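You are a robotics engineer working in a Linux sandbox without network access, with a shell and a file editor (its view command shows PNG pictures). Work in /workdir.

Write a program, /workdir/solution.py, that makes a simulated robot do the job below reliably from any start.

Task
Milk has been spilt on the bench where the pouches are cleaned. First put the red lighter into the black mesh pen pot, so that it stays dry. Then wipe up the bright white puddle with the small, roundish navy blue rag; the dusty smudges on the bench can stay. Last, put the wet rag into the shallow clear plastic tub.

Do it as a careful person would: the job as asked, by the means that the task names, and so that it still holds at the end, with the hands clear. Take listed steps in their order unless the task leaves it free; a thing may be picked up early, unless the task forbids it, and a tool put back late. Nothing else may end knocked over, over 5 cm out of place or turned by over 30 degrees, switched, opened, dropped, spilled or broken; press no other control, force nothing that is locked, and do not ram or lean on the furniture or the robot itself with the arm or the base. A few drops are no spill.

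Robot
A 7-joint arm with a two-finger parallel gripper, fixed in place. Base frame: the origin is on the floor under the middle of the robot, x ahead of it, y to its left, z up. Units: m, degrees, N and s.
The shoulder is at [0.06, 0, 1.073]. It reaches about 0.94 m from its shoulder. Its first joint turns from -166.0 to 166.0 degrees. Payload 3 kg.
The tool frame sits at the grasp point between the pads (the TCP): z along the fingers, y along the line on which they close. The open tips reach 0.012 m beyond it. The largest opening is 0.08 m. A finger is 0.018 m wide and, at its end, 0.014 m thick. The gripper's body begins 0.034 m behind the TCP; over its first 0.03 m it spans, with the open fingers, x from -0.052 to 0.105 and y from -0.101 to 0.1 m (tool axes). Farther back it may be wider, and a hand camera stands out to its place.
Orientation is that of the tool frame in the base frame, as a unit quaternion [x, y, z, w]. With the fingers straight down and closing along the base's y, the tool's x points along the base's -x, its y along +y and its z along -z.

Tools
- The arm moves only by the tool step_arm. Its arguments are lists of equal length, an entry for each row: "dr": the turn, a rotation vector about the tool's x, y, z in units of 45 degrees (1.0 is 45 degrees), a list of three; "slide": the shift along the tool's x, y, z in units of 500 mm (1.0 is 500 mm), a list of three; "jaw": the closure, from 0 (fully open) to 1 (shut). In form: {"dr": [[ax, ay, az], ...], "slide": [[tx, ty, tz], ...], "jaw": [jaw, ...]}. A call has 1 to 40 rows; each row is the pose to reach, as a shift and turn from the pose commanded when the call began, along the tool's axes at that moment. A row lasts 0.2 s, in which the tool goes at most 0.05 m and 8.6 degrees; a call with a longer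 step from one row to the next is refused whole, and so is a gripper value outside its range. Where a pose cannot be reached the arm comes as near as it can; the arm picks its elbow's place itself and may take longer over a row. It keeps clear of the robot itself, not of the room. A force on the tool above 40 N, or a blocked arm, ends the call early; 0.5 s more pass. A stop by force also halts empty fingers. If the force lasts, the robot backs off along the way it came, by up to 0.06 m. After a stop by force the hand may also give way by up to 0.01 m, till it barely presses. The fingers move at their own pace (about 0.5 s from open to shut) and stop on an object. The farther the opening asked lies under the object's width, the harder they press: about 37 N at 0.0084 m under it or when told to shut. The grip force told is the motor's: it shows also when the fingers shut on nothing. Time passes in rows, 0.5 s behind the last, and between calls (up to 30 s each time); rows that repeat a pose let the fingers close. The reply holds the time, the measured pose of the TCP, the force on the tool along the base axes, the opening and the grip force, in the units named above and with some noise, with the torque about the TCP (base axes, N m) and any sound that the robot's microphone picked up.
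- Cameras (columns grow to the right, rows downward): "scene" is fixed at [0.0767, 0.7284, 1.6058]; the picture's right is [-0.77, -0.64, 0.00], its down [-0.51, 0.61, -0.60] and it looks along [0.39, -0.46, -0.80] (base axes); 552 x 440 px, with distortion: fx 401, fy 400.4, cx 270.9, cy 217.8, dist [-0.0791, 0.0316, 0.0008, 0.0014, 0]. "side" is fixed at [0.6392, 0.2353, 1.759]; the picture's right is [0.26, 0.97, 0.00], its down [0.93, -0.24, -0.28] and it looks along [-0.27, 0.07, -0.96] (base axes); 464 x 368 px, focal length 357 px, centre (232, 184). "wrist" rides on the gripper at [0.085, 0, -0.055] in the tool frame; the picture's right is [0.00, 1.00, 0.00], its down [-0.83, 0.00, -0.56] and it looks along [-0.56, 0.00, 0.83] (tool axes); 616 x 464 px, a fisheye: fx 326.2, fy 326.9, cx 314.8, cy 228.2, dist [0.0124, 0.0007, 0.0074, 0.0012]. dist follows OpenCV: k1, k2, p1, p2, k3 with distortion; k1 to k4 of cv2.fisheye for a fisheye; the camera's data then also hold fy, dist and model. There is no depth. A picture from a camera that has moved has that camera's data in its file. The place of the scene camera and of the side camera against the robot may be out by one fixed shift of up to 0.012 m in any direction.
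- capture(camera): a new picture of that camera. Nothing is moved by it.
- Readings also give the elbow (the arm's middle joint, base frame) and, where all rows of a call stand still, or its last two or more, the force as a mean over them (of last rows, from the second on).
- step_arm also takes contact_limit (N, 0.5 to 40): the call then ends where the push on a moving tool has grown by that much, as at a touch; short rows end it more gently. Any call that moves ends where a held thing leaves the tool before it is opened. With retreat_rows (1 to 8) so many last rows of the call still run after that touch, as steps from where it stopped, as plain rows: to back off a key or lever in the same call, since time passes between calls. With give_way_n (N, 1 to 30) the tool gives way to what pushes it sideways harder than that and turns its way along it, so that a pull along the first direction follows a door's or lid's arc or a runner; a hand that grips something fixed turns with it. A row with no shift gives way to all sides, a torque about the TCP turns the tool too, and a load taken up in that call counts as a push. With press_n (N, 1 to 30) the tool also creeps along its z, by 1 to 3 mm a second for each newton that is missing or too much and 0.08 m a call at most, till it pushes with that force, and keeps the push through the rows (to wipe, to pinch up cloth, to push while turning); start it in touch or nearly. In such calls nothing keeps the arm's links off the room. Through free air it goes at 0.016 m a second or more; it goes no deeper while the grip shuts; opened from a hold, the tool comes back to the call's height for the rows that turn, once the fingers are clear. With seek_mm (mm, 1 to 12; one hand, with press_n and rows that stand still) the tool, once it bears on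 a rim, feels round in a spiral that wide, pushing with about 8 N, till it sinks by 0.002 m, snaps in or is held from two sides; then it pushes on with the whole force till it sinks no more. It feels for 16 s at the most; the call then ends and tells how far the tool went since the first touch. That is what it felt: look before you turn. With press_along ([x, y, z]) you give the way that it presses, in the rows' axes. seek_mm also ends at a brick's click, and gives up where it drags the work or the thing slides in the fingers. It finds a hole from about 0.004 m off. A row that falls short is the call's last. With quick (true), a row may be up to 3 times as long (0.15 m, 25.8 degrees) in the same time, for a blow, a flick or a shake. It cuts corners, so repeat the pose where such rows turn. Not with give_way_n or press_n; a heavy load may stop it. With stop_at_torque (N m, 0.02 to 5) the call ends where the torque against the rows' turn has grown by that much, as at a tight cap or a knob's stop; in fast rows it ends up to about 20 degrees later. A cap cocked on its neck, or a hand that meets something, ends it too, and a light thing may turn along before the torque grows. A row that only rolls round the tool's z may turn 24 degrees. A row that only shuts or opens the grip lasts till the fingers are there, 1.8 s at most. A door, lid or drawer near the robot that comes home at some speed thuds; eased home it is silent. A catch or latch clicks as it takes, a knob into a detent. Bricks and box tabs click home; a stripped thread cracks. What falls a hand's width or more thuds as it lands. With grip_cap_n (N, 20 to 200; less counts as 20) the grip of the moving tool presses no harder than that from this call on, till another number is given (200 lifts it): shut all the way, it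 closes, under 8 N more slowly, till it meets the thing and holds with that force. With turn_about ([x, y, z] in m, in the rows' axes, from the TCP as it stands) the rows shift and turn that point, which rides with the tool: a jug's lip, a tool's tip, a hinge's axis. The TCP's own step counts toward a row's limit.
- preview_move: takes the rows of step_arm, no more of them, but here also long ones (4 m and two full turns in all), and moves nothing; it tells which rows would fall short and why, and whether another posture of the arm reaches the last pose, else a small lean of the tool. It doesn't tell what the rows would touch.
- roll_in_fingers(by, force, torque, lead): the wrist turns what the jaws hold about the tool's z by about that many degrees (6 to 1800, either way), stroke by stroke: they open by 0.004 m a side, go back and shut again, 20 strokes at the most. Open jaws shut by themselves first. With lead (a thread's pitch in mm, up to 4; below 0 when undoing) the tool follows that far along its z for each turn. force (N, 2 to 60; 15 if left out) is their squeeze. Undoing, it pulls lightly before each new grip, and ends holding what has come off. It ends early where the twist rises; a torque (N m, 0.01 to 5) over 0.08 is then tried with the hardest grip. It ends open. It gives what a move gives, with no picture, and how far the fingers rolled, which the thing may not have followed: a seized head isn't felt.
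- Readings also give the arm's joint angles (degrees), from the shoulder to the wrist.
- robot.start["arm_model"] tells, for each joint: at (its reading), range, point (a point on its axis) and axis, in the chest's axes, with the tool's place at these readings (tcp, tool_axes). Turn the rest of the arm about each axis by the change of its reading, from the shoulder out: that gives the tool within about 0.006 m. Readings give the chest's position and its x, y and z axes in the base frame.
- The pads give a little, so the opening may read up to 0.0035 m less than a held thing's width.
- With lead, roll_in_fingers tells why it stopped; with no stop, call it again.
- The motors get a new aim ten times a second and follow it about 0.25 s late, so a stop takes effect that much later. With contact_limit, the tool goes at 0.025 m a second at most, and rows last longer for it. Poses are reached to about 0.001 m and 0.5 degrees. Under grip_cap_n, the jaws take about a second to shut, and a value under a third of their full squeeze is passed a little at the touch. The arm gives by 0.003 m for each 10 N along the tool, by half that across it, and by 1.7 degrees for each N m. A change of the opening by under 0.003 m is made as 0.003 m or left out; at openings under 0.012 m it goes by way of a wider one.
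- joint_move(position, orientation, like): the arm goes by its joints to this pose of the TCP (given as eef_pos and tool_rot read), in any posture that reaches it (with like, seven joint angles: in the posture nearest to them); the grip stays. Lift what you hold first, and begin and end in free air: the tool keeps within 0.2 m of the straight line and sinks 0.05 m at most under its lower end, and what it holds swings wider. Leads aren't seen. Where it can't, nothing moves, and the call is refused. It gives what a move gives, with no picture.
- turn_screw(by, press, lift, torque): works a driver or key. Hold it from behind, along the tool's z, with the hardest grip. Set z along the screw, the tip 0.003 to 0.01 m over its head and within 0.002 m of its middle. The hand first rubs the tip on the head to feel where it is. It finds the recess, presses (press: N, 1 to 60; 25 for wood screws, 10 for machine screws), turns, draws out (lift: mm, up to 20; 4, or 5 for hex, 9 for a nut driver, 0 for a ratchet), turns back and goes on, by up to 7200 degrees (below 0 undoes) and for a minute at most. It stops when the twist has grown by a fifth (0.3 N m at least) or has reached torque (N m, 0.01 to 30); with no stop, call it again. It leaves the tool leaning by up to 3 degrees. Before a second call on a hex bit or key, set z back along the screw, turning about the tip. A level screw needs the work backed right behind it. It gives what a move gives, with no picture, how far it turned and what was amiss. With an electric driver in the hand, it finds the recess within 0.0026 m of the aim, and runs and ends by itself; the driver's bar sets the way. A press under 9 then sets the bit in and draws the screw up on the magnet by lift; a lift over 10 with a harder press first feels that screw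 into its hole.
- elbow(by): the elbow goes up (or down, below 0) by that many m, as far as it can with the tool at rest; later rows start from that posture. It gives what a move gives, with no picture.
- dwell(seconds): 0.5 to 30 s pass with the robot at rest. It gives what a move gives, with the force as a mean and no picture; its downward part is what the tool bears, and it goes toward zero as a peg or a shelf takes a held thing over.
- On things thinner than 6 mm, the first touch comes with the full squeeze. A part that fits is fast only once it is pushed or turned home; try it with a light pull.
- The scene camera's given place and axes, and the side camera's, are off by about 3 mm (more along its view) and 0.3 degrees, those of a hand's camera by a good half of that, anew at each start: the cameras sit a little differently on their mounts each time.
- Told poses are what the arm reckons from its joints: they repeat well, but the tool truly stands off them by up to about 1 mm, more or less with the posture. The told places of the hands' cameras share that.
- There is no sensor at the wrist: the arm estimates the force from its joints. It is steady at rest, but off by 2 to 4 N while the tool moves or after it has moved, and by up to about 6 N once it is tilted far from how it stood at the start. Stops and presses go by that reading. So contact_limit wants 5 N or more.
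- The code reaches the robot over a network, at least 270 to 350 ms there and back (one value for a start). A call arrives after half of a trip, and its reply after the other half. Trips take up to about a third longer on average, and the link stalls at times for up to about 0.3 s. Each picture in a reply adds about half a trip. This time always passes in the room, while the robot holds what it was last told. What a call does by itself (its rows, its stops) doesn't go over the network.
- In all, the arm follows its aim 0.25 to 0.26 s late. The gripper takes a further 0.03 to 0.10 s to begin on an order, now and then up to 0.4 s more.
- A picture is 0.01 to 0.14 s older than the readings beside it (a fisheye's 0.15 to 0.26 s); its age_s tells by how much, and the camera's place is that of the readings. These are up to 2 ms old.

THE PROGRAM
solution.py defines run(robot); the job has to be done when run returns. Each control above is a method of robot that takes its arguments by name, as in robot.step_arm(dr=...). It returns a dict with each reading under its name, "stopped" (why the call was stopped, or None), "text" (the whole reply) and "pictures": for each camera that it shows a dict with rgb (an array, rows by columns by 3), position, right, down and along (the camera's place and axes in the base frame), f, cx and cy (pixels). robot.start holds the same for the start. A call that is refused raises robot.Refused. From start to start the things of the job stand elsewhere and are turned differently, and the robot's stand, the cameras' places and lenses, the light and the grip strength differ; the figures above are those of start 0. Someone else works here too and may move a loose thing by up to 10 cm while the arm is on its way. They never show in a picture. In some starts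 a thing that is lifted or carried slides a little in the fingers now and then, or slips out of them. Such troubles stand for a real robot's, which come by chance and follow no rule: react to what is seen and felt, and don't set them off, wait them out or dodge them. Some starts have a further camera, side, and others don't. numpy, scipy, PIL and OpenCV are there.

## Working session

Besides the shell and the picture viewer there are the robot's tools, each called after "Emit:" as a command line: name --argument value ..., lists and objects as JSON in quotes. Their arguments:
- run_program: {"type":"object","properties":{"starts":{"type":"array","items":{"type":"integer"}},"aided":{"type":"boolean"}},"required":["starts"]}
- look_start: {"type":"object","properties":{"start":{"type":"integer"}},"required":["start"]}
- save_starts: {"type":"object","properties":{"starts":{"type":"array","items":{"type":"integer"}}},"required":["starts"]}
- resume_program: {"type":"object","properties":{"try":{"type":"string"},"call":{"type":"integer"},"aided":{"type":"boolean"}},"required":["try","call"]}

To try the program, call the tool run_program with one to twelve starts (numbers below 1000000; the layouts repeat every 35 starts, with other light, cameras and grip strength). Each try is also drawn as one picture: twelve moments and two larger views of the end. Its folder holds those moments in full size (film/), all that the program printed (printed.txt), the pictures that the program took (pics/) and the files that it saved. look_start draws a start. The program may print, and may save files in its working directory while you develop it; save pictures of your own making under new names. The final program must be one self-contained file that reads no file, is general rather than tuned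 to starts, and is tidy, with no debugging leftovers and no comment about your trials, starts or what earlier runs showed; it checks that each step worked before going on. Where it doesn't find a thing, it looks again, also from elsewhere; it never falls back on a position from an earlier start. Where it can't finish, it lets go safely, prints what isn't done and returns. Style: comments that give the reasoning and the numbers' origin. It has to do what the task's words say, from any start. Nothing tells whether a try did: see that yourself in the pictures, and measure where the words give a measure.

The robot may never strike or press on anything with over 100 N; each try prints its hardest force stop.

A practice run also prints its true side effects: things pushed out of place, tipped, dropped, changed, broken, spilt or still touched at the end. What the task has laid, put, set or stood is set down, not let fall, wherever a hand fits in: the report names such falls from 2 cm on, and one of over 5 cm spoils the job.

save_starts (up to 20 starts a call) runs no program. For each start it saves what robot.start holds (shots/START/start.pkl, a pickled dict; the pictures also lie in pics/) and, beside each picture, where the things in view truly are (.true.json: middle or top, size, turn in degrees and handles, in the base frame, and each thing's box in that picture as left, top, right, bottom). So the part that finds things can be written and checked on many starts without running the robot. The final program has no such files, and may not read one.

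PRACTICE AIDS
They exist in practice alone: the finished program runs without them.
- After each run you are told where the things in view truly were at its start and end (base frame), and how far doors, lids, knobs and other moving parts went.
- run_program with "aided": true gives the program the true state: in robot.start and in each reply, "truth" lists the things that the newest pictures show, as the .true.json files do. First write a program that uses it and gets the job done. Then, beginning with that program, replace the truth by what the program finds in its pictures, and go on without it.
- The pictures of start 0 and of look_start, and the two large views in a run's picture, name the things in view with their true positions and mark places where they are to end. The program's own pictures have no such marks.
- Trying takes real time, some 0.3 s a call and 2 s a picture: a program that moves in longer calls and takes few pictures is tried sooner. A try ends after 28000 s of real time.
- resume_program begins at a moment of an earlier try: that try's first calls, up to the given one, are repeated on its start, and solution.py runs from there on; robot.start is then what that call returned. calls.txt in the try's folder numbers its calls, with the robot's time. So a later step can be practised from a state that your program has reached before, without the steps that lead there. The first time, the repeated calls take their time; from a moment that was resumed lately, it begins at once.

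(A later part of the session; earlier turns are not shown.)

```bash
cd /workdir; sed -n 900,1250p solution.py
```

```text
def plan_foot_grip(room, rag, lighter):
    yaw, pitch = combinations(lighter.yaw + np.array([-360, 0, 360]), range(20, 39, 3)).T
    poses, cost = foot_grips(room, rag, lighter.xy, yaw, pitch)
    k = np.argmin(cost)
    return Grip(poses[k], LIGHTER_OPENING, hold_at(FOOT_GRIP, 0, pitch[k]), cost[k])


def lying_cost(room, spare, xy, yaw):
    """The cost of shoving the lighter to these middles and yaws, given a map of spare room."""
    along = np.linspace(-1, 1, 5)[:, None] * LIGHTER_HALF[0]
    spine = xy[..., None, :] + along * heading(yaw)[..., None, :]
    return shortfall(room.grid.read(spare, spine).min(-1) - LIGHTER_HALF[1], 0.0045, 0.0185)


def plan_plain_grip(room, rag, lighter):
    """Any grip that lifts the lighter and keeps off its head.

    Beside a pouch the jaws may have to come down askew; they then swing it into line.
    """
    along, skew, flip, pitch = combinations([0.0, 0.012, 0.024], range(-30, 31, 10),
                                            range(-360, 361, 180), range(-20, 31, 10)).T
    xy, yaw = lighter.xy + along[:, None] * heading(lighter.yaw), lighter.yaw + skew
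    poses = make_poses(xy, grip_height(pitch), yaw + flip, pitch)
    spare = np.minimum(room.to_milk, room.to_tall)
    swing = lying_cost(room, spare, xy - along[:, None] * heading(yaw), yaw)
    cost = (skew / 20) ** 2 + (pitch / 20) ** 2 + along / 0.03 + np.where(skew, 2 * swing, 0)
    # At 30 degrees askew, the lighter takes up 0.012 m more between the pads.
    openings = LIGHTER_OPENING + 0.012 * (np.abs(skew) > 10)
    for opening in np.unique(openings):
        same = openings == opening
        cost[same] = bench_cost(room, rag, poses[same], opening, cost[same])
    k = np.argmin(cost)
    return Grip(poses[k], openings[k], hold_at(along[k], flip[k], pitch[k]), cost[k])


def plan_nudge(room, rag, lighter):
    """A sideways push with the shut fingertips after which the lighter can be gripped."""
    spare = np.min([room.to_milk, room.to_small, room.to_edge, room.to_tall,
                    room.to_pot(room.grid.xy)], 0)
    skew, flip, pitch = combinations(range(-30, 31, 10), range(-360, 361, 180), range(-28, 29, 7)).T
    # The tips come down 0.003 m short of the lighter's flank.
    behind = LIGHTER_HALF[1] + 0.003 + np.abs(heading(skew)) @ [FINGER_HALF, FINGER_THICKNESS]
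    nudges = []
    for end, side, stroke in combinations([-1, 0, 1], [-1, 1], [0.02, 0.035]):
        way = lighter.yaw + 90 * side
        # Pushed at one end it turns, by about 1 degree a mm, and its middle goes half as far.
        pushed = Thing(lighter.xy + stroke / (1 + abs(end)) * heading(way),
                       lighter.yaw + 1000 * stroke * end * side)
        xy = lighter.xy + 0.035 * end * heading(lighter.yaw) - behind[:, None] * heading(way)
        poses = make_poses(xy, grip_height(pitch), way + skew + flip, pitch)
        poses[:, :2] -= (axes_of(poses) @ [0, 0, TIP])[:, :2]
        after = plan_plain_grip(room, rag, pushed).cost / 2 + lying_cost(room, spare, *pushed)
        cost = bench_cost(room, rag, poses, 0.0, after + (skew / 30) ** 2 + (pitch / 40) ** 2)
        start, push = poses[np.argmin(cost)], np.pad((stroke + 0.003) * heading(way), (0, 4))
        nudges.append(Nudge(start, start + push, cost.min()))
    return min(nudges, key=lambda nudge: nudge.cost)


def plan_relay(room, rag, grip):
    """A pose that lays the held lighter on a dry, open spot, turned to suit the foot grip."""
    grid, load = room.grid, in_tool(LYING_LIGHTER, grip.hold)
    spare = np.min([room.to_edge, room.to_milk - 0.01, room.to_small, grid.gap(rag.points) + 0.01,
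                    room.to_tub(grid.xy), room.to_pot(grid.xy)], 0)
    shift = np.arange(-0.24, 0.25, 0.03)
    options = combinations(grip.pose[0] + shift, grip.pose[1] + shift, yaws_at(grip.pose, 20))
    options = options[grid.read(spare, options[:, :2]) > 0.05]
    poses = make_poses(options[:, :2], grip.pose[2], options[:, 2], grip.pose[4])
    middle = placed(load, poses).mean(1)[:, :2]
    easiest = bearing(middle) + 45      # the yaw in the middle of joint 7's range
    yaw = easiest + wrap(poses[:, 3] - grip.hold[3] - easiest)
    base = (foot_grips(room, rag, middle, yaw, 35)[1]
            + shortfall(grid.read(spare, middle), 0.045, 0.07)      # over half of its length
            + length(poses[:, :2] - grip.pose[:2]) / 0.06
            + np.abs(poses[:, 3] - grip.pose[3]) / 120)
    return poses[room.choose("lay the lighter down", poses, LIGHTER_OPENING, base, [load])]


def plan_pot_entry(room, start, hold):
    """The poses with the held lighter's head over the pot's middle, and with the fingertips in it.

    The fingertips have only 6 mm of play in the rim, so they go in at its very middle. The
    head may then hang aside by the pot's radius less its own, 0.026 m.
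    """
    yaw, pitch = combinations(yaws_at(room.pot.xy), range(-54, 22, 3)).T
    poses = make_poses(room.pot.xy, BENCH + POT_HEIGHT, yaw, pitch)
    head = axes_of(poses) @ in_tool(LIGHTER_HEAD, hold)[0]
    over = poses + 0.03 * UP - np.pad(head, ((0, 0), (0, 3)))
    poses[:, :2] -= (axes_of(poses) @ [0, 0, 0.003])[:, :2]
    straight = np.maximum(heading(yaw - bearing(poses))[:, 0], 0)   # a straight wrist steers badly
    base = (shortfall(-length(head[:, :2]), -0.026, -0.012) + shortfall(-head[:, 2], 0.04, 0.06)
            + np.minimum(strain(over), 4) + (pitch / 30) ** 2 + np.abs(yaw - start[3]) / 120
            + 2 * straight ** 4)
    k = room.choose("reach the pot", poses, 2 * LIGHTER_HALF[1], base, into="pot")
    return over[k], poses[k]


def plan_pinch(room, start, rag):
    """The pose in which the open fingertips stand on the rag, as near its middle as may be."""
    shift = np.linspace(-0.036, 0.036, 7)       # up to half of its radius
    dx, dy, yaw, pitch = combinations(shift, shift, yaws_at(rag.xy), range(-20, 21, 5)).T
    poses = make_poses(rag.xy + np.stack([dx, dy], 1), tip_height(pitch) + 0.002, yaw, pitch)
    tips = placed(np.array([[0, -RAG_OPENING / 2, TIP], [0, RAG_OPENING / 2, TIP]]), poses)
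    off_cloth = room.grid.read(room.grid.gap(rag.points), tips[..., :2]).sum(1)
    base = ((np.hypot(dx, dy) / 0.012) ** 2 + (pitch / 10) ** 2 + np.abs(yaw - start[3]) / 240
            + np.abs(yaw - bearing(poses)) / 120 + off_cloth / 0.01)
    # If the rag lies over the tub's rim, the wall must not get between or under the fingers.
    to_wall = room.to_tub(placed(np.vstack(fingers(RAG_OPENING) + fingers(0.0)), poses)[..., :2])
    base[np.maximum(to_wall.min(1), -to_wall.max(1)) < 0.003] = np.inf
    # It is then best taken on the side of the wall where more of it lies.
    base += 8 * np.abs((to_wall[:, 0] < 0) - np.mean(room.to_tub(rag.points) < 0))
    return poses[room.choose("take the rag", poses, RAG_OPENING, base, into="tub")]


def plan_wipe(room, start, milk):
    """Corners of the wiping path: over the landing, the landing, and three lanes over the milk."""
    centre = (milk.min(0) + milk.max(0)) / 2
    radius = length(milk - centre).max()
    # The rag spreads some 0.045 m round the fingers, and should land on dry bench.
    landing, end, lane = radius + 0.055, radius + 0.015, max(0.55 * radius, 0.012)
    pattern = np.array([(-landing - 0.025, 0), (-landing, 0), (end, 0), (end, lane),
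                        (-end, lane), (-end, -lane), (end, -lane)])
    ways = bearing(centre) + np.arange(0, 360, 15)
    way, yaw, pitch = combinations(ways, yaws_at(centre), [-12, 0, 12]).T
    xy = centre + pattern @ heading(np.stack([way, way + 90], 1))
    paths = make_poses(xy, tip_height(pitch)[:, None] + 0.003, yaw[:, None], pitch[:, None])
    spare = np.min([room.grid.read(np.minimum(room.to_edge + 0.02, room.to_small), xy),
                    room.to_pot(xy), room.to_tub(xy)], 0)
    edge_on = heading(way - yaw)[:, 0] ** 2     # the fold wipes widest going broadside on
    base = (shortfall(spare, 0.035, 0.09)
            + (3 * edge_on + np.abs(pitch) / 6 + np.abs(yaw - start[3]) / 120)[:, None])
    cost = room.cost(paths.reshape(-1, 6), 0.0, base=base.ravel()).reshape(base.shape).max(1)
    return paths[cheapest(cost, "wipe")]


def plan_glance(room, start, xy, top, risk):
    """A pose from which the camera sees a place past the hanging rag.

    The rag hides 20 degrees to either side and the picture ends at 54, so the place is put
    at 38 degrees: 0.15 m aside, with the camera 0.19 m and the TCP 0.135 m above it.
    """
    side, yaw, pitch = combinations([-0.15, 0.15], yaws_at(xy), [-10, 0, 10]).T
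    poses = make_poses(xy + side[:, None] * heading(yaw + 90), top + 0.135, yaw, pitch)
    base = (length(poses[:, :2] - start[:2]) / 0.1 + np.abs(yaw - start[3]) / 60
            + np.abs(pitch) / 10 + room.grid.read(risk, poses[:, :2]) / 3)
    return poses[room.choose("look past the rag", poses, 0.0, base, [HANGING_RAG])]


def plan_put_aside(room, start, taken, risk):
    """A pose that lays the held thing on a harmless spot, just as it lay when it was taken."""
    shift = np.arange(-0.3, 0.31, 0.04)
    options = combinations(start[0] + shift, start[1] + shift, yaws_at(start, 30))
    poses = make_poses(options[:, :2], taken[2], options[:, 2], taken[4])
    base = (room.grid.read(risk, options[:, :2]) + length(options[:, :2] - start[:2]) / 0.1
            + np.abs(options[:, 2] - start[3]) / 120)
    return poses[room.choose("put down what it holds", poses, LIGHTER_OPENING, base)]


def plan_tub_entry(room, start):
    """The pose that lays the rag on the tub's floor, with its fold along the tub if there is room.

    Laid across, the fold still goes in if its middle is taken right down. The crumpled
    cloth under the fingertips is about 0.012 m deep.
    """
    along, across, skew, flip, pitch, roll, rise = combinations(
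        np.linspace(-0.03, 0.03, 7), [-0.007, 0, 0.007], range(-90, 90, 10), [-180, 0, 180],
        range(-36, 25, 12), [-12, 0, 12], [0, 0.008, 0.02, 0.035, 0.05]).T
    tub = room.tub
    yaw = bearing(tub.xy) + wrap(tub.yaw - bearing(tub.xy), 180) + flip + skew
    xy = tub.xy + along[:, None] * heading(tub.yaw) + across[:, None] * heading(tub.yaw + 90)
    poses = make_poses(xy, BENCH + TIP + 0.012 + rise, yaw, pitch, roll)
    crosswise = heading(skew)[:, 1] ** 2
    base = (np.abs(along) / 0.008 + np.abs(across) / 0.003 + 10 * crosswise + (pitch / 18) ** 2
            + (roll / 12) ** 2 + rise / 0.008 * (1 + 3 * crosswise) + (rise / 0.02) ** 2
            + np.abs(yaw - start[3]) / 180)
    return poses[room.choose("reach the tub", poses, TUB_OPENING, base, into="tub")]


# ---------------------------------------------------------------------------- the arm

# Lengths of a row of 0.2 s. The robot allows 0.05 m and 8.6 degrees; near things and with a
# load, rows are shorter, since the arm runs on for 0.25 s after a stop.
HIGH_STEP, EMPTY_STEP, LADEN_STEP, CLOSE_STEP, TOUCH_STEP = 0.045, 0.04, 0.03, 0.015, 0.005
TURN_STEP = 7
# The force reading is off by up to 4 N, so nothing lighter than this tells of a touch.
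TOUCH_FORCE, WIPE_FORCE = 6, 5


class Arm:
    """Moves the tool through poses given in the base frame."""

    def __init__(self, robot):
        self.robot, self.opening = robot, OPENING
        self._note(robot.start)

    def _note(self, reply):
        position, self.width = np.array(reply["eef_pos"], float), reply["grip_width"]
        upturned = Rotation.from_quat(reply["tool_rot"]) * Rotation.from_rotvec([0, np.pi, 0])
        yaw, pitch, roll = upturned.as_euler("ZYX", degrees=True)
        about = bearing(position) - reply["joint angles"][6]    # tells the yaw's whole turns
        self.pose = np.array([*position, about + wrap(yaw - about), pitch, -roll])
        return reply["stopped"]

    def unfold(self, pose):
        """Goes by the joints into the plain elbow-up posture, which later moves then keep."""
        like = np.array([bearing(pose), 15, 0, 95, 0, 70, bearing(pose) - pose[3]])
        orientation = Rotation.from_matrix(axes_of(pose)).as_quat()
        try:
            self._note(self.robot.joint_move(position=pose[:3].tolist(), like=like.tolist(),
                                             orientation=orientation.tolist()))
        except self.robot.Refused:
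            self.follow([pose], HIGH_STEP)

    def follow(self, poses, step, **options):
        """Goes through the poses in rows of at most step m; returns why it stopped, if it did."""
        rows, pressing = [self.pose], "press_n" in options
        for pose in poses:
            change, turn = pose - rows[-1], axes_of(rows[-1]).T @ axes_of(pose)
            angle = max(np.degrees(Rotation.from_matrix(turn).magnitude()), length(change[3:]))
            count = max(length(change[:3]) / step, angle / TURN_STEP)
            rows += list(np.linspace(rows[-1], pose, int(count) + 2)[1:])
        # A call takes 40 rows, in the tool's axes and in units of 45 degrees and 0.5 m.
        for first in range(1, len(rows), 40):
            part, axes = np.array(rows[first:first + 40]), axes_of(self.pose)
            if pressing:
                options["press_along"] = (-axes[2]).tolist()    # straight down
            turns = Rotation.from_matrix(axes.T @ axes_of(part)).as_rotvec()
            stopped = self._note(self.robot.step_arm(
                dr=(np.degrees(turns) / 45).tolist(),
                slide=((part[:, :3] - self.pose[:3]) @ axes / 0.5).tolist(),
                jaw=[float(1 - self.opening / OPENING)] * len(part), **options))
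            if stopped:
                return stopped
            # A row that is out of reach ends the call too. Pressing changes the height.
            error = self.pose - part[-1]
            if length(error[:2 if pressing else 3]) > 0.008 or length(wrap(error[3:])) > 3:
                return "it fell short"
        return None

    def feel_down(self, pose):
        """Goes down gently to a pose, or until the hand touches; returns how far it stayed above.

        The joints' friction can pass for a touch, so a stop only counts if it comes again
        at the same height.
        """
        before = np.inf
        while (self.follow([pose], TOUCH_STEP, contact_limit=TOUCH_FORCE)
               and pose[2] + 0.002 < self.pose[2] < before - 0.003):
            before = self.pose[2]
        return self.pose[2] - pose[2]

    def rise(self, z):
        if z > self.pose[2] + 0.002:
            self.follow([raised_to(self.pose, z)], CLOSE_STEP)

    def stay(self, rows, **options):
        self.follow([self.pose] * rows, CLOSE_STEP, **options)

    def jaws(self, opening, rows=3, **options):
        """With the 0.5 s behind them, three rows cover the fingers' late start and their way."""
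        self.opening = min(opening, OPENING)
        self.stay(rows, **options)


# ---------------------------------------------------------------------------- the job

SURVEY_EYE = BENCH + 0.39       # the hand and its load then pass over all that is 0.2 m tall
CLOSE_EYE = BENCH + 0.26        # a pixel is then 0.8 mm on the bench


class Job:
    """The steps of the job. Each can be begun again from wherever a setback left things."""

    def __init__(self, robot):
        self.robot, self.arm = robot, Arm(robot)
        self.room = self.lighter = self.rag = self.puddle = None
        self.tint, self.mount = None, np.zeros(6)   # the hand camera's colour cast and offset
        self.held = self.grip = None                # what is in the fingers, and how it was taken
        self.carry = RAG_CARRY                      # the height at which the held rag hangs free
        self.milk, self.passes = None, 0            # what is still to be wiped; the wipes so far
        self.lost = {}          # the things whose places are in doubt, and where to look first
        self.doubted = {}       # where a close look last failed to show each of them
        self.centre = self.first_guess()
        # Turns of the survey from one try to the next, which take it further to either side.
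        self.detours = iter([12, -24, 60, -100, 150])

    # Looking.

    def first_guess(self):
        """The middle of the work: the rag if a start picture shows it, else where they look."""
        views = [View(picture) for picture in self.robot.start["pictures"].values()]
        for view in views:
            rag = find_rag([view], SHOULDER[:2], REACH)
            if rag is not None:
                return rag.xy
        eye, along = views[0].eye, views[0].axes[2]
        aim = eye + along * (BENCH - eye[2]) / along[2]
        return SHOULDER[:2] + EASY_REACH * heading(bearing(aim))

    def picture(self):
        picture = self.robot.capture(camera="wrist")["pictures"]["wrist"]
        hand = [placed(part, self.arm.pose) for part in fingers(self.arm.width) + PALM]
        return View(picture, self.tint, hand, self.mount)

    def look_at(self, xy, top=BENCH):
        """A picture of a place: from straight above, or past the rag if that is held."""
        arm, room = self.arm, self.room
        if self.held == "rag":
            self.travel(plan_glance(room, arm.pose, xy, top, self.risk()))
        else:
            self.travel(camera_pose(room, arm.pose[3:], at_height(xy, CLOSE_EYE), xy, self.load()))
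        if not self.held and arm.opening < OPENING:
            arm.jaws(OPENING, 1)    # so that the fingers hide less
        return self.picture()

    def scan(self):
        """Seven overlapping views in two rows; the far row looks down the pouches' fronts."""
        arm, way, far = self.arm, bearing(self.centre), length(self.centre - SHOULDER[:2])
        turns = np.array([22, 0, -22, -24, -8, 8, 24]) * (1 if bearing(arm.pose) > way else -1)
        views = []
        for turn, out in zip(turns, [-0.2] * 3 + [0.03] * 4):
            eye, target = (SHOULDER[:2] + (far + more) * heading(way + turn)
                           for more in (out, out / 2 - 0.03))
            # The camera only gets as far as the second row on the hand's outer side.
            angles = [way + turn + (120 if out > 0 else 15), 30, 0]
            pose = camera_pose(None, angles, at_height(eye, SURVEY_EYE), target)
            if views:
                arm.follow([pose], HIGH_STEP)
            else:
                arm.rise(pose[2])
                arm.unfold(pose)
            views.append(self.picture())
        return views

    def survey(self):
        """Finds the things of the job and maps what stands round them."""
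        arm, centre, views = self.arm, self.centre, self.scan()
        self.mount += find_mount(views, centre)
        views = [View(view.picture, None, view.hand, self.mount) for view in views]
        for _ in range(3):
            pot, tub, lighter, rag = (find(views, centre, SURVEYED)
                                      for find in (find_pot, find_tub, find_lighter, find_rag))
            # What every view shows at a slant of over 25 degrees gets one from above as well.
            remote = [thing.xy for thing in (pot, tub, lighter)
                      if thing and min(length(view.eye[:2] - thing.xy) for view in views) > 0.18]
            for xy in remote:
                pose = camera_pose(None, arm.pose[3:], at_height(xy, SURVEY_EYE), xy)
                arm.follow([pose], HIGH_STEP)
                views.append(self.picture())
            if not remote:
                break
        puddle = tub and find_puddle(views, centre, SURVEYED, tub)
```

```bash
cd /workdir; sed -n 1250,1610p solution.py
```

```text
        puddle = tub and find_puddle(views, centre, SURVEYED, tub)
        for name, thing in dict(pot=pot, tub=tub, lighter=lighter, rag=rag, puddle=puddle).items():
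            if thing is None:
                way = bearing(centre) + next(self.detours, 0)
                self.centre = SHOULDER[:2] + EASY_REACH * heading(way)
                raise Setback(f"did not see the {name}")
        self.lighter, self.rag, self.puddle, self.milk = lighter, rag, puddle, puddle.points
        self.room = Room(views, centre, pot, tub, lighter, puddle)
        # Close-ups show too little bench to tell its colour from.
        self.tint = np.median([view.tint for view in views], 0)

    def search(self, name, find, top=BENCH):
        """Looks for a lost thing where it last was, then from both sides, then everywhere."""
        near = self.lost[name]
        for aim in [near, *(near + 0.08 * heading(bearing(near) + np.array([100, -100])))]:
            thing = find([self.look_at(aim, top)], near, 2 * MOVED)
            if thing:
                break
        else:
            thing = find(self.scan(), self.centre, SURVEYED)
        if not thing:
            raise Setback(f"did not see the {name}")
        if length(thing.xy - aim) > 0.04:       # the middle of the picture measures best
            thing = find([self.look_at(thing.xy, top)], thing.xy, 0.05) or thing
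        del self.lost[name]
        return thing

    def missing(self, name, thing):
        self.lost[name] = thing.xy
        return Setback(f"the {name} is not to be seen where it was")

    def expect(self, name, thing, seen):
        """Stops short of going down if the last look does not show a thing in its place.

        That look is cramped by the hand. Once a search with a clear view has found the
        thing in that very place again, it is the search that counts.
        """
        if not seen and length(thing.xy - self.doubted.get(name, np.inf)) > 0.008:
            self.doubted[name] = thing.xy
            raise self.missing(name, thing)

    def mind_pot(self, view):
        """Stops short of going down if the picture shows that the pot has been moved."""
        pot = find_pot([view], self.room.pot.xy, MOVED + 0.02)
        if pot and 0.015 < length(pot.xy - self.room.pot.xy) < MOVED + 0.01:
            self.room.pot = pot
            raise self.missing("pot", pot)

    def locate_pot(self):
        if "pot" in self.lost:
            self.room.pot = self.search("pot", find_pot)

    # Moving.

    def load(self):
        """What the fingers hold, as points of the tool frame."""
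        if self.held == "lighter":
            return [in_tool(LYING_LIGHTER, self.grip.hold)]
        return [HANGING_RAG] if self.held else []

    def risk(self):
        """How bad each place on the bench is for the held thing to be carried over or left at.

        Worst are a fall off the bench and whatever would wet the lighter. A thing may
        come to rest about its own length, 0.08 m, from where it lands.
        """
        room, xy = self.room, self.room.grid.xy
        hazards = [(room.to_edge, 20), (room.to_tall, 5), (room.to_small, 5)]
        if self.held == "lighter":
            hazards += [(room.to_milk, 20), (room.to_tub(xy), 5)]
        else:
            hazards += [(room.to_pot(xy), 20)]
        return sum(weight * np.clip(1 - gap / 0.08, 0, 1) for gap, weight in hazards)

    def check_hold(self):
        """Notices when the fingers have come together to under half of what they should hold."""
        if self.held and self.arm.width < {"lighter": 0.006, "rag": 0.001}[self.held]:
            name, self.held = self.held, None
            self.lost[name] = self.arm.pose[:2]
            raise Setback(f"the {name} is not in the fingers")

    def move(self, poses, step):
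        """A move that has to arrive. If it does not, poses like its goal are shunned after that."""
        stopped = self.arm.follow(poses, step)
        self.check_hold()
        if stopped:
            self.room.failed.append(poses[-1])
            self.lost["pot"] = self.room.pot.xy     # it may have been put in the way
            self.arm.rise(BENCH + POT_HEIGHT + 0.03)
            raise Setback(f"a move ended early: {stopped}")

    def travel(self, goal):
        arm, room = self.arm, self.room
        if self.held:
            self.move(room.route(arm.pose, goal, arm.width, self.load(), self.risk()), LADEN_STEP)
        else:
            self.move(room.route(arm.pose, goal, max(arm.width, arm.opening)), EMPTY_STEP)

    def release(self, opening, rows=3):
        self.arm.jaws(opening, rows)
        self.lost[self.held] = self.arm.pose[:2]
        self.held = None

    def set_down(self, pose):
        """Lowers the held thing to a pose, or until it touches, lets go and draws back."""
        self.travel(pose + 0.025 * UP)
        self.arm.feel_down(pose)
        self.release(LIGHTER_OPENING)
        self.arm.rise(pose[2] + 0.04)

    def put_aside(self):
        if self.held:
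            self.set_down(plan_put_aside(self.room, self.arm.pose, self.grip.pose, self.risk()))

    def attempt(self, step, tries):
        """Repeats a step until it works; the last setback is passed on."""
        for _ in range(tries - 1):
            try:
                return step()
            except (Setback, self.robot.Refused) as trouble:
                print(f"{trouble}; trying again")
            with suppress(Setback):
                self.check_hold()
            self.arm.rise(BENCH + 0.05)
        return step()

    # The lighter.

    def reach_lighter(self, pose, opening):
        """Comes over the lighter, makes sure that it is still there, and goes down to the pose."""
        self.arm.opening = opening
        self.travel(pose + 0.045 * UP)
        view = self.picture()
        self.mind_pot(view)
        self.expect("lighter", self.lighter, lighter_is_at(view, self.lighter))
        self.lost["lighter"] = self.lighter.xy
        self.move([pose + 0.025 * UP], CLOSE_STEP)      # clear of it even on its narrow side
        if self.arm.feel_down(pose) > LIGHTER_THICKNESS / 3:
            self.room.failed.append(pose)
            raise Setback("the hand met something on its way down to the lighter")

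    def take_lighter(self, grip):
        self.reach_lighter(grip.pose, grip.opening)
        self.arm.jaws(0.0)
        self.held, self.grip = "lighter", grip
        self.check_hold()
        self.move([grip.pose + 0.025 * UP], 2 * TOUCH_STEP)

    def nudge_lighter(self, nudge):
        self.reach_lighter(nudge.start, 0.0)
        self.arm.follow([nudge.end], TOUCH_STEP)
        self.arm.rise(nudge.end[2] + 0.04)

    def fetch_lighter(self):
        """Takes the lighter by its foot. Where there is no room for that, it is moved first."""
        room, rag = self.room, self.rag
        foot = plan_foot_grip(room, rag, self.lighter)
        for _ in range(3):
            if foot.cost < 7:       # about that of passing 0.006 m from the hull
                break
            other = plan_plain_grip(room, rag, self.lighter)
            if other.cost > 4:
                other = min(other, plan_nudge(room, rag, self.lighter), key=lambda plan: plan.cost)
            if foot.cost <= other.cost + 5:     # more handling has its own risks
                break
            if isinstance(other, Grip):
                spot = plan_relay(room, rag, other)
                self.take_lighter(other)
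                self.set_down(spot)
            else:
                self.nudge_lighter(other)
            self.lighter = self.search("lighter", find_lighter)
            foot = plan_foot_grip(room, rag, self.lighter)
        if not np.isfinite(foot.cost):
            self.lost["lighter"] = self.lighter.xy
            raise Setback("found no room for the hand at the lighter")
        self.take_lighter(foot)

    def come_over_pot(self):
        """Brings the lighter's head over the pot, however it has slid in the fingers on the way.

        Returns the poses over the pot and in it.
        """
        arm, room = self.arm, self.room
        for _ in range(3):
            try:
                over, inside = plan_pot_entry(room, arm.pose, self.grip.hold)
            except Setback:
                self.put_aside()    # to be gripped anew
                raise
            self.travel(over)
            view = self.picture()
            self.expect("pot", room.pot, rim_is_at(view, room.pot))
            hold = find_hold(view, arm.pose, self.grip.hold)
            # The picture places the head to within about 0.008 m.
            if hold is None or length(in_tool(LIGHTER_HEAD, hold)
                                      - in_tool(LIGHTER_HEAD, self.grip.hold))[0] < 0.012:
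                break
            self.grip = self.grip._replace(hold=hold)
        return over, inside

    def lower_into_pot(self):
        arm = self.arm
        over, inside = self.come_over_pot()
        above = arm.feel_down(inside)
        self.check_hold()
        if above > TIP:     # the fingertips have not passed the rim
            arm.follow([over], CLOSE_STEP)
            self.lost["pot"] = self.room.pot.xy
            self.put_aside()
            raise Setback("the hand met something on its way into the pot")
        # The pads' give is 0.0035 m, so twice that frees the lighter. So wide, the fingers
        # could jam in the rim and lift the pot, and they narrow again before they leave.
        width = arm.width
        self.release(width + 0.007)
        arm.jaws(width + 0.003, 1)
        arm.rise(inside[2] + 0.06)

    def lighter_in_pot(self):
        """Whether a view from above shows red within the rim: a third of the lighter's end."""
        room = self.room
        view = self.look_at(room.pot.xy)
        pot = find_pot([view], room.pot.xy, 0.03)
        if not pot:
            raise self.missing("pot", room.pot)
        room.pot, grid = pot, Grid(pot.xy, POT_RADIUS, 0.001)
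        red = (view.lay("red", grid, BENCH + POT_HEIGHT / 2) > 0.5) & (room.to_pot(grid.xy) < 0)
        return red.sum() * grid.cell ** 2 > 1e-4

    def stow_lighter(self):
        self.locate_pot()
        if not self.held:
            if "lighter" in self.lost:
                # If it left the fingers near the pot, it may be in there already.
                if self.room.to_pot(self.lost["lighter"]) < 0.07 and self.lighter_in_pot():
                    return
                self.lighter = self.search("lighter", find_lighter)
            self.fetch_lighter()
        self.lower_into_pot()
        if not self.lighter_in_pot():
            raise Setback("the lighter is not to be seen in the pot")

    # The rag.

    def take_rag(self):
        """Stands the open fingertips on the rag and gathers a fold between them."""
        arm = self.arm
        self.locate_pot()
        if "rag" in self.lost:
            self.rag = self.search("rag", find_rag)
        pose = plan_pinch(self.room, arm.pose, self.rag)
        arm.opening = RAG_OPENING
        self.travel(pose + 0.07 * UP)       # from there, the picture holds the whole rag
        view = self.picture()
        self.mind_pot(view)
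        seen = find_rag([view], self.rag.xy, MOVED + 0.02)
        self.expect("rag", self.rag, seen and length(seen.xy - self.rag.xy) < 0.02)
        self.lost["rag"] = self.rag.xy
        self.move([pose + 0.015 * UP], CLOSE_STEP)
        arm.feel_down(pose + 0.003 * UP)
        arm.stay(5, press_n=TOUCH_FORCE)
        arm.jaws(0.0, 2, press_n=TOUCH_FORCE)
        self.held, self.grip = "rag", Grip(pose, RAG_OPENING, None, 0.0)
        self.carry = RAG_CARRY + length(pose[:2] - self.rag.xy)     # off its middle, it hangs lower
        arm.rise(self.carry)
        self.check_hold()

    def milk_left(self):
        """The largest remnant and those near it, if any. The rag may have pushed some outwards."""
        room, grid = self.room, Grid(self.puddle.xy, 0.12, 0.001)
        spare = room.grid.read(np.min([room.to_edge, room.to_tall, room.to_small], 0), grid.xy)
        spare = np.min([spare, room.to_pot(grid.xy), room.to_tub(grid.xy)], 0)
        wiped = (spare > 0.015) & (grid.gap(self.puddle.points) < 0.06)
        milk = milk_in(self.look_at(self.puddle.xy), grid) & wiped
        # Drops count from 2 mm across. A speck under 7 mm that outlasts four wipes is no milk.
        blobs = grid.blobs(milk, 4e-6 if self.passes < 4 else 4e-5)
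        if not blobs:
            return None
        return grid.xy[np.any(blobs, 0) & (grid.gap(grid.xy[blobs[0]]) < 0.05)]

    def wipe(self):
        arm = self.arm
        if not self.held:
            self.take_rag()
        over, landing, *lanes = plan_wipe(self.room, arm.pose, self.milk)
        self.travel(raised_to(over, self.carry))
        arm.follow([landing + 0.007 * UP], CLOSE_STEP)
        arm.stay(5, press_n=WIPE_FORCE)
        lanes = [raised_to(pose, arm.pose[2]) for pose in lanes]
        stopped = arm.follow(lanes, CLOSE_STEP, press_n=WIPE_FORCE)
        self.passes += 1
        arm.rise(self.carry)
        self.check_hold()
        left = self.milk_left()
        if left is not None:
            self.milk = left
            raise Setback("some milk is left" + (f" ({stopped})" if stopped else ""))

    def rag_in_tub(self):
        """Whether a view from above shows the rag within the tub's rim, but for a tip at most.

        What hangs down outside shows only as a narrow strip, so no more than 3 % may stick out.
        """
        room = self.room
        view = self.look_at(room.tub.xy)
        if not tub_is_at(view, room.tub):
            room.tub = find_tub([view], room.tub.xy, MOVED + 0.02) or room.tub
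        rag = find_rag([view], room.tub.xy, MOVED + 0.02, BENCH + TUB_HEIGHT)
        return rag is not None and np.mean(room.to_tub(rag.points) < 0.004) > 0.97

    def stow_rag(self):
        arm, room = self.arm, self.room
        if not self.held:
            # If it left the fingers near the tub, it may be in there already.
            if room.to_tub(self.lost.get("rag", self.rag.xy)) < 0.07 and self.rag_in_tub():
                return
            self.take_rag()
        if "tub" in self.lost:
            room.tub = self.search("tub", find_tub, BENCH + TUB_HEIGHT)
        entry = plan_tub_entry(room, arm.pose)
        self.travel(raised_to(entry, self.carry + TUB_HEIGHT - 0.015))      # 0.02 m over the rim
        self.expect("tub", room.tub, tub_is_at(self.picture(), room.tub))
        arm.follow([entry + 0.04 * UP], 2 * TOUCH_STEP)     # slowly, for its ends to fold in
        arm.feel_down(entry)
        self.release(TUB_OPENING, 1)
        # Above the rim there is room to open further and shed a fold that clings.
        arm.rise(BENCH + TUB_HEIGHT + 0.004)
        arm.jaws(0.028, 1)
        arm.rise(RAG_CARRY)
        if not self.rag_in_tub():
            raise Setback("the rag does not lie within the tub")

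    def let_go(self):
        """Leaves the hand empty and above all that stands on the bench."""
        with suppress(Setback, self.robot.Refused):
            self.attempt(self.put_aside, 3)
        if self.held:       # no way leads to a better spot, so it is lowered where it is
            self.arm.feel_down(raised_to(self.arm.pose, self.grip.pose[2]))
            self.release(LIGHTER_OPENING)
        self.arm.rise(BENCH + 0.25)


def run(robot):
    job = Job(robot)
    # Each step with the number of tries that it gets; one mishap can use up two of them.
    steps = [("finding the things", job.survey, 6),
             ("putting the lighter into the pot", job.stow_lighter, 8),
             ("wiping up the milk", job.wipe, 8),
             ("putting the rag into the tub", job.stow_rag, 6)]
    for k, (_, step, tries) in enumerate(steps):
        try:
            job.attempt(step, tries)
        except Exception as trouble:    # whatever it is, the hand must still let go safely
            print(f"{trouble}. Not done: {', '.join(name for name, _, _ in steps[k:])}.")
            break
    else:
        print("The lighter is in the pot, the milk is wiped up and the rag is in the tub.")
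    job.let_go()
```

View /workdir/runs/022_start24/film.png

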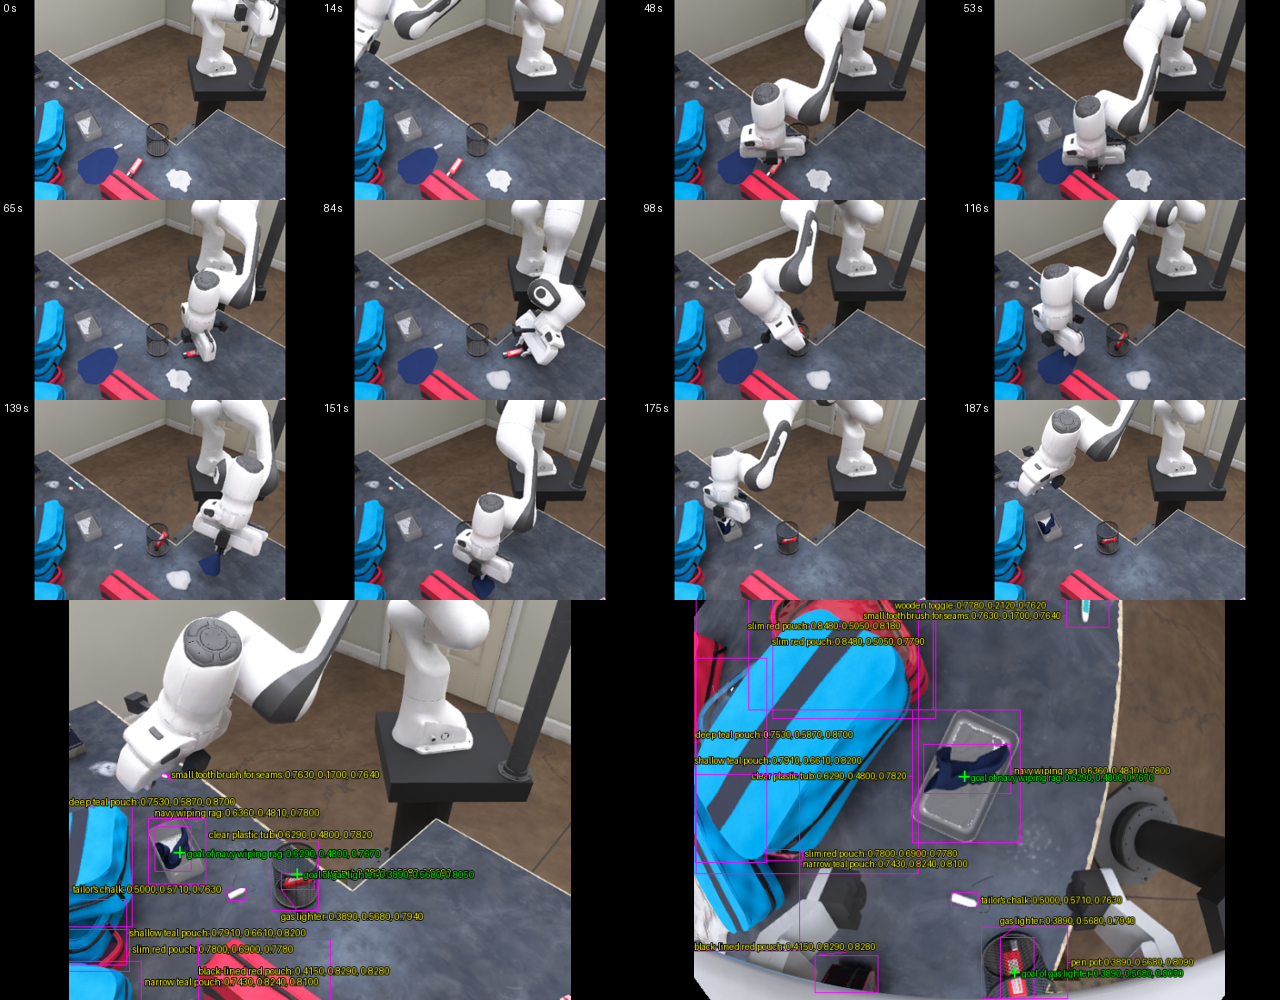

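View /workdir/runs/022_start27/film.png

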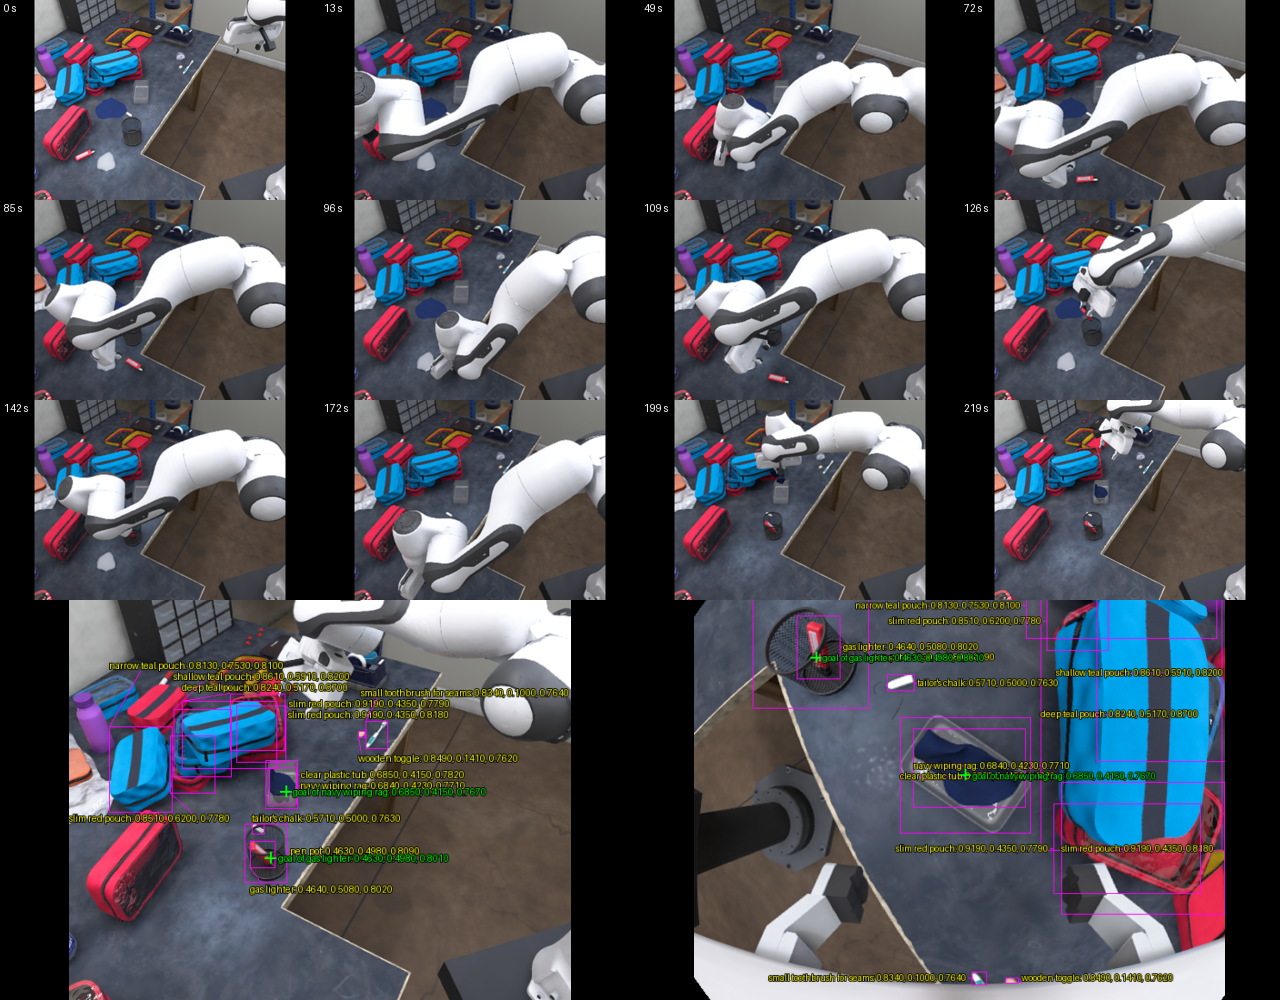

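View /workdir/runs/022_start29/film.png

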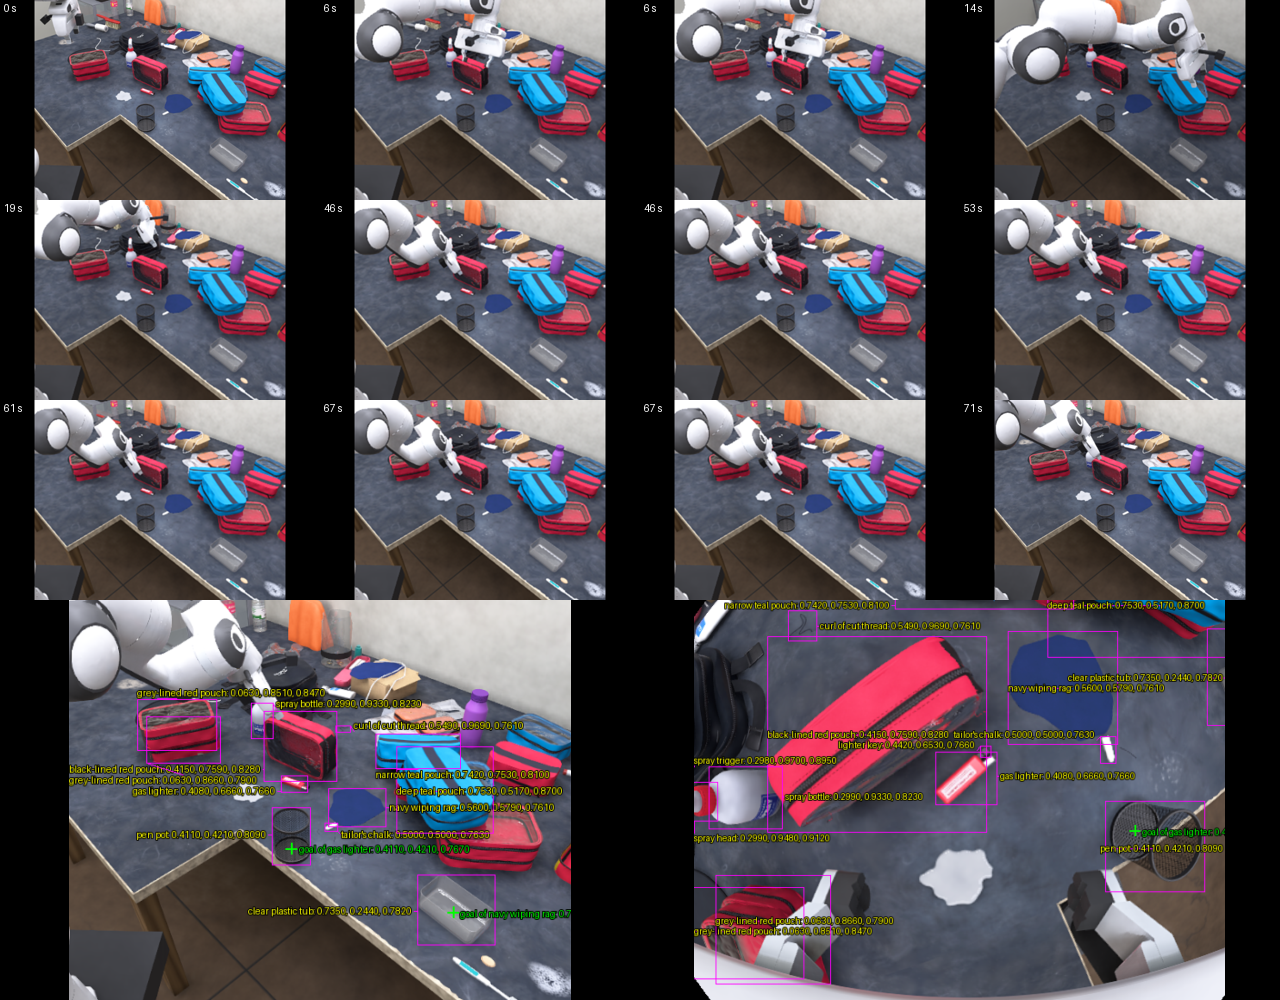

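```bash
cd /workdir; cat runs/022_start24/calls.txt | cut -c1-160 | head -80; ls dev; cat dev/off.py | head -120; cat build.py
```

```text
1 4.1 s joint_move
2 4.3 s capture
3 6.6 s step_arm
4 6.9 s capture
5 9.2 s step_arm
6 9.4 s capture
7 13.9 s step_arm
8 14.2 s capture
9 16.5 s step_arm
10 16.8 s capture
11 19.0 s step_arm
12 19.3 s capture
13 21.6 s step_arm
14 21.9 s capture
15 47.6 s step_arm
16 47.9 s capture
17 49.5 s step_arm
18 51.5 s step_arm
19 53.1 s step_arm
20 54.5 s step_arm
21 60.3 s step_arm
22 62.3 s step_arm
23 63.9 s step_arm
24 65.5 s step_arm
25 68.6 s step_arm
26 69.8 s step_arm
27 70.1 s capture
28 78.6 s step_arm
29 78.9 s capture
30 80.5 s step_arm
31 82.5 s step_arm
32 84.3 s step_arm
33 85.6 s step_arm
34 91.2 s step_arm
35 91.5 s capture
36 97.7 s step_arm
37 99.3 s step_arm
38 100.8 s step_arm
39 102.6 s step_arm
40 106.7 s step_arm
41 108.1 s step_arm
42 108.4 s capture
43 116.3 s step_arm
44 116.6 s capture
45 118.6 s step_arm
46 120.0 s step_arm
47 121.8 s step_arm
48 127.8 s step_arm
49 130.2 s step_arm
50 138.8 s step_arm
51 141.3 s step_arm
52 143.1 s step_arm
53 150.9 s step_arm
54 153.3 s step_arm
55 157.0 s step_arm
56 157.3 s capture
57 165.7 s step_arm
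58 166.0 s capture
59 169.2 s step_arm
60 171.8 s step_arm
61 172.9 s step_arm
62 174.1 s step_arm
63 175.3 s step_arm
64 177.1 s step_arm
65 182.4 s step_arm
66 183.8 s step_arm
67 184.1 s capture
68 186.5 s step_arm
a.png
b.png
base0.py
c.png
cam.py
caps.py
e1.py
e2.py
e3.py
e4.py
e5.py
e6.py
ed.py
faults.py
feat.py
hull.py
lg.sh
mc.py
mcl.py
mct.py
mont.py
off.py
pics.py
q6.py
replay.py
room.py
rows.py
same.py
show.py
solid.py
src_018
sum.sh
t1.py
t10.py
t11.py
t12.py
t13.py
t2.py
t3.py
t4.py
t5.py
t6.py
t7.py
t8.py
t9.py
tail.py
tr.py
import sys,glob,time
from cam import *
np.set_printoptions(precision=4,suppress=True,linewidth=170)
VERB=[0]; LAST={}
def LOG(*a,quiet=False):
    LAST.setdefault(a[0],[]).append(a[1:])
    if VERB[0]>quiet and a[0]!='heights': print('   ',*a)
for f in sorted(glob.glob('/workdir/src/[1-9]_*.py')): exec(compile(open(f).read(),f,'exec'))
def boxes(o):
    R=Rotation.from_quat(o['tool_rot']).as_matrix(); p=np.array(o['eef_pos'])
    return [p+b@R.T for b in fingers(o['grip_width'])+PALM]
def survey(f):
    st,out=pickle.load(open(f,'rb'))
    V=[View(c,None,boxes(o)) for c,t,o in out]
    T={}
    for c,t,o in out:
        for x in t: T[x['name']]=x
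    return st,V,T
def draw_room(room,T=None,H=None):
    g=room.grid; H=LAST['heights'][-1][0] if H is None else H
    im=cv2.applyColorMap((H/0.22*255).astype(np.uint8),cv2.COLORMAP_TURBO)[...,::-1].copy()
    im[room.to_edge==0]=(90,60,30); im[room.to_small==0]=(255,0,255); im[room.to_milk==0]=255
    im[np.abs(room.to_pot(g.xy))<.003]=(0,255,0); im[np.abs(room.to_tub(g.xy))<.003]=(0,255,0)
    im=cv2.resize(im,None,fx=2,fy=2,interpolation=0)
    for n,t in (T or {}).items():
        if 'pouch' in n and 'corners' in t: cv2.polylines(im,[(g.index(np.array(t['corners'])[:,:2])[:,::-1]*2+.5).astype(np.int32)],True,(255,255,255))
    return np.rot90(im)
import glob,sys,re
s='\n\n'.join(open(f).read().rstrip('\n')+'\n' for f in sorted(glob.glob('/workdir/src/[1-9]_*.py')))
if 'final' in sys.argv: s=''.join(l for l in s.splitlines(True) if not l.strip().startswith('LOG('))
else: s+=open('/workdir/dev/tail.py').read()
if 'faults' in sys.argv: s+=open('/workdir/dev/faults.py').read()
compile(s,'s','exec'); open('/workdir/solution.py','w').write(s); print(len(s.splitlines()),'lines')
```

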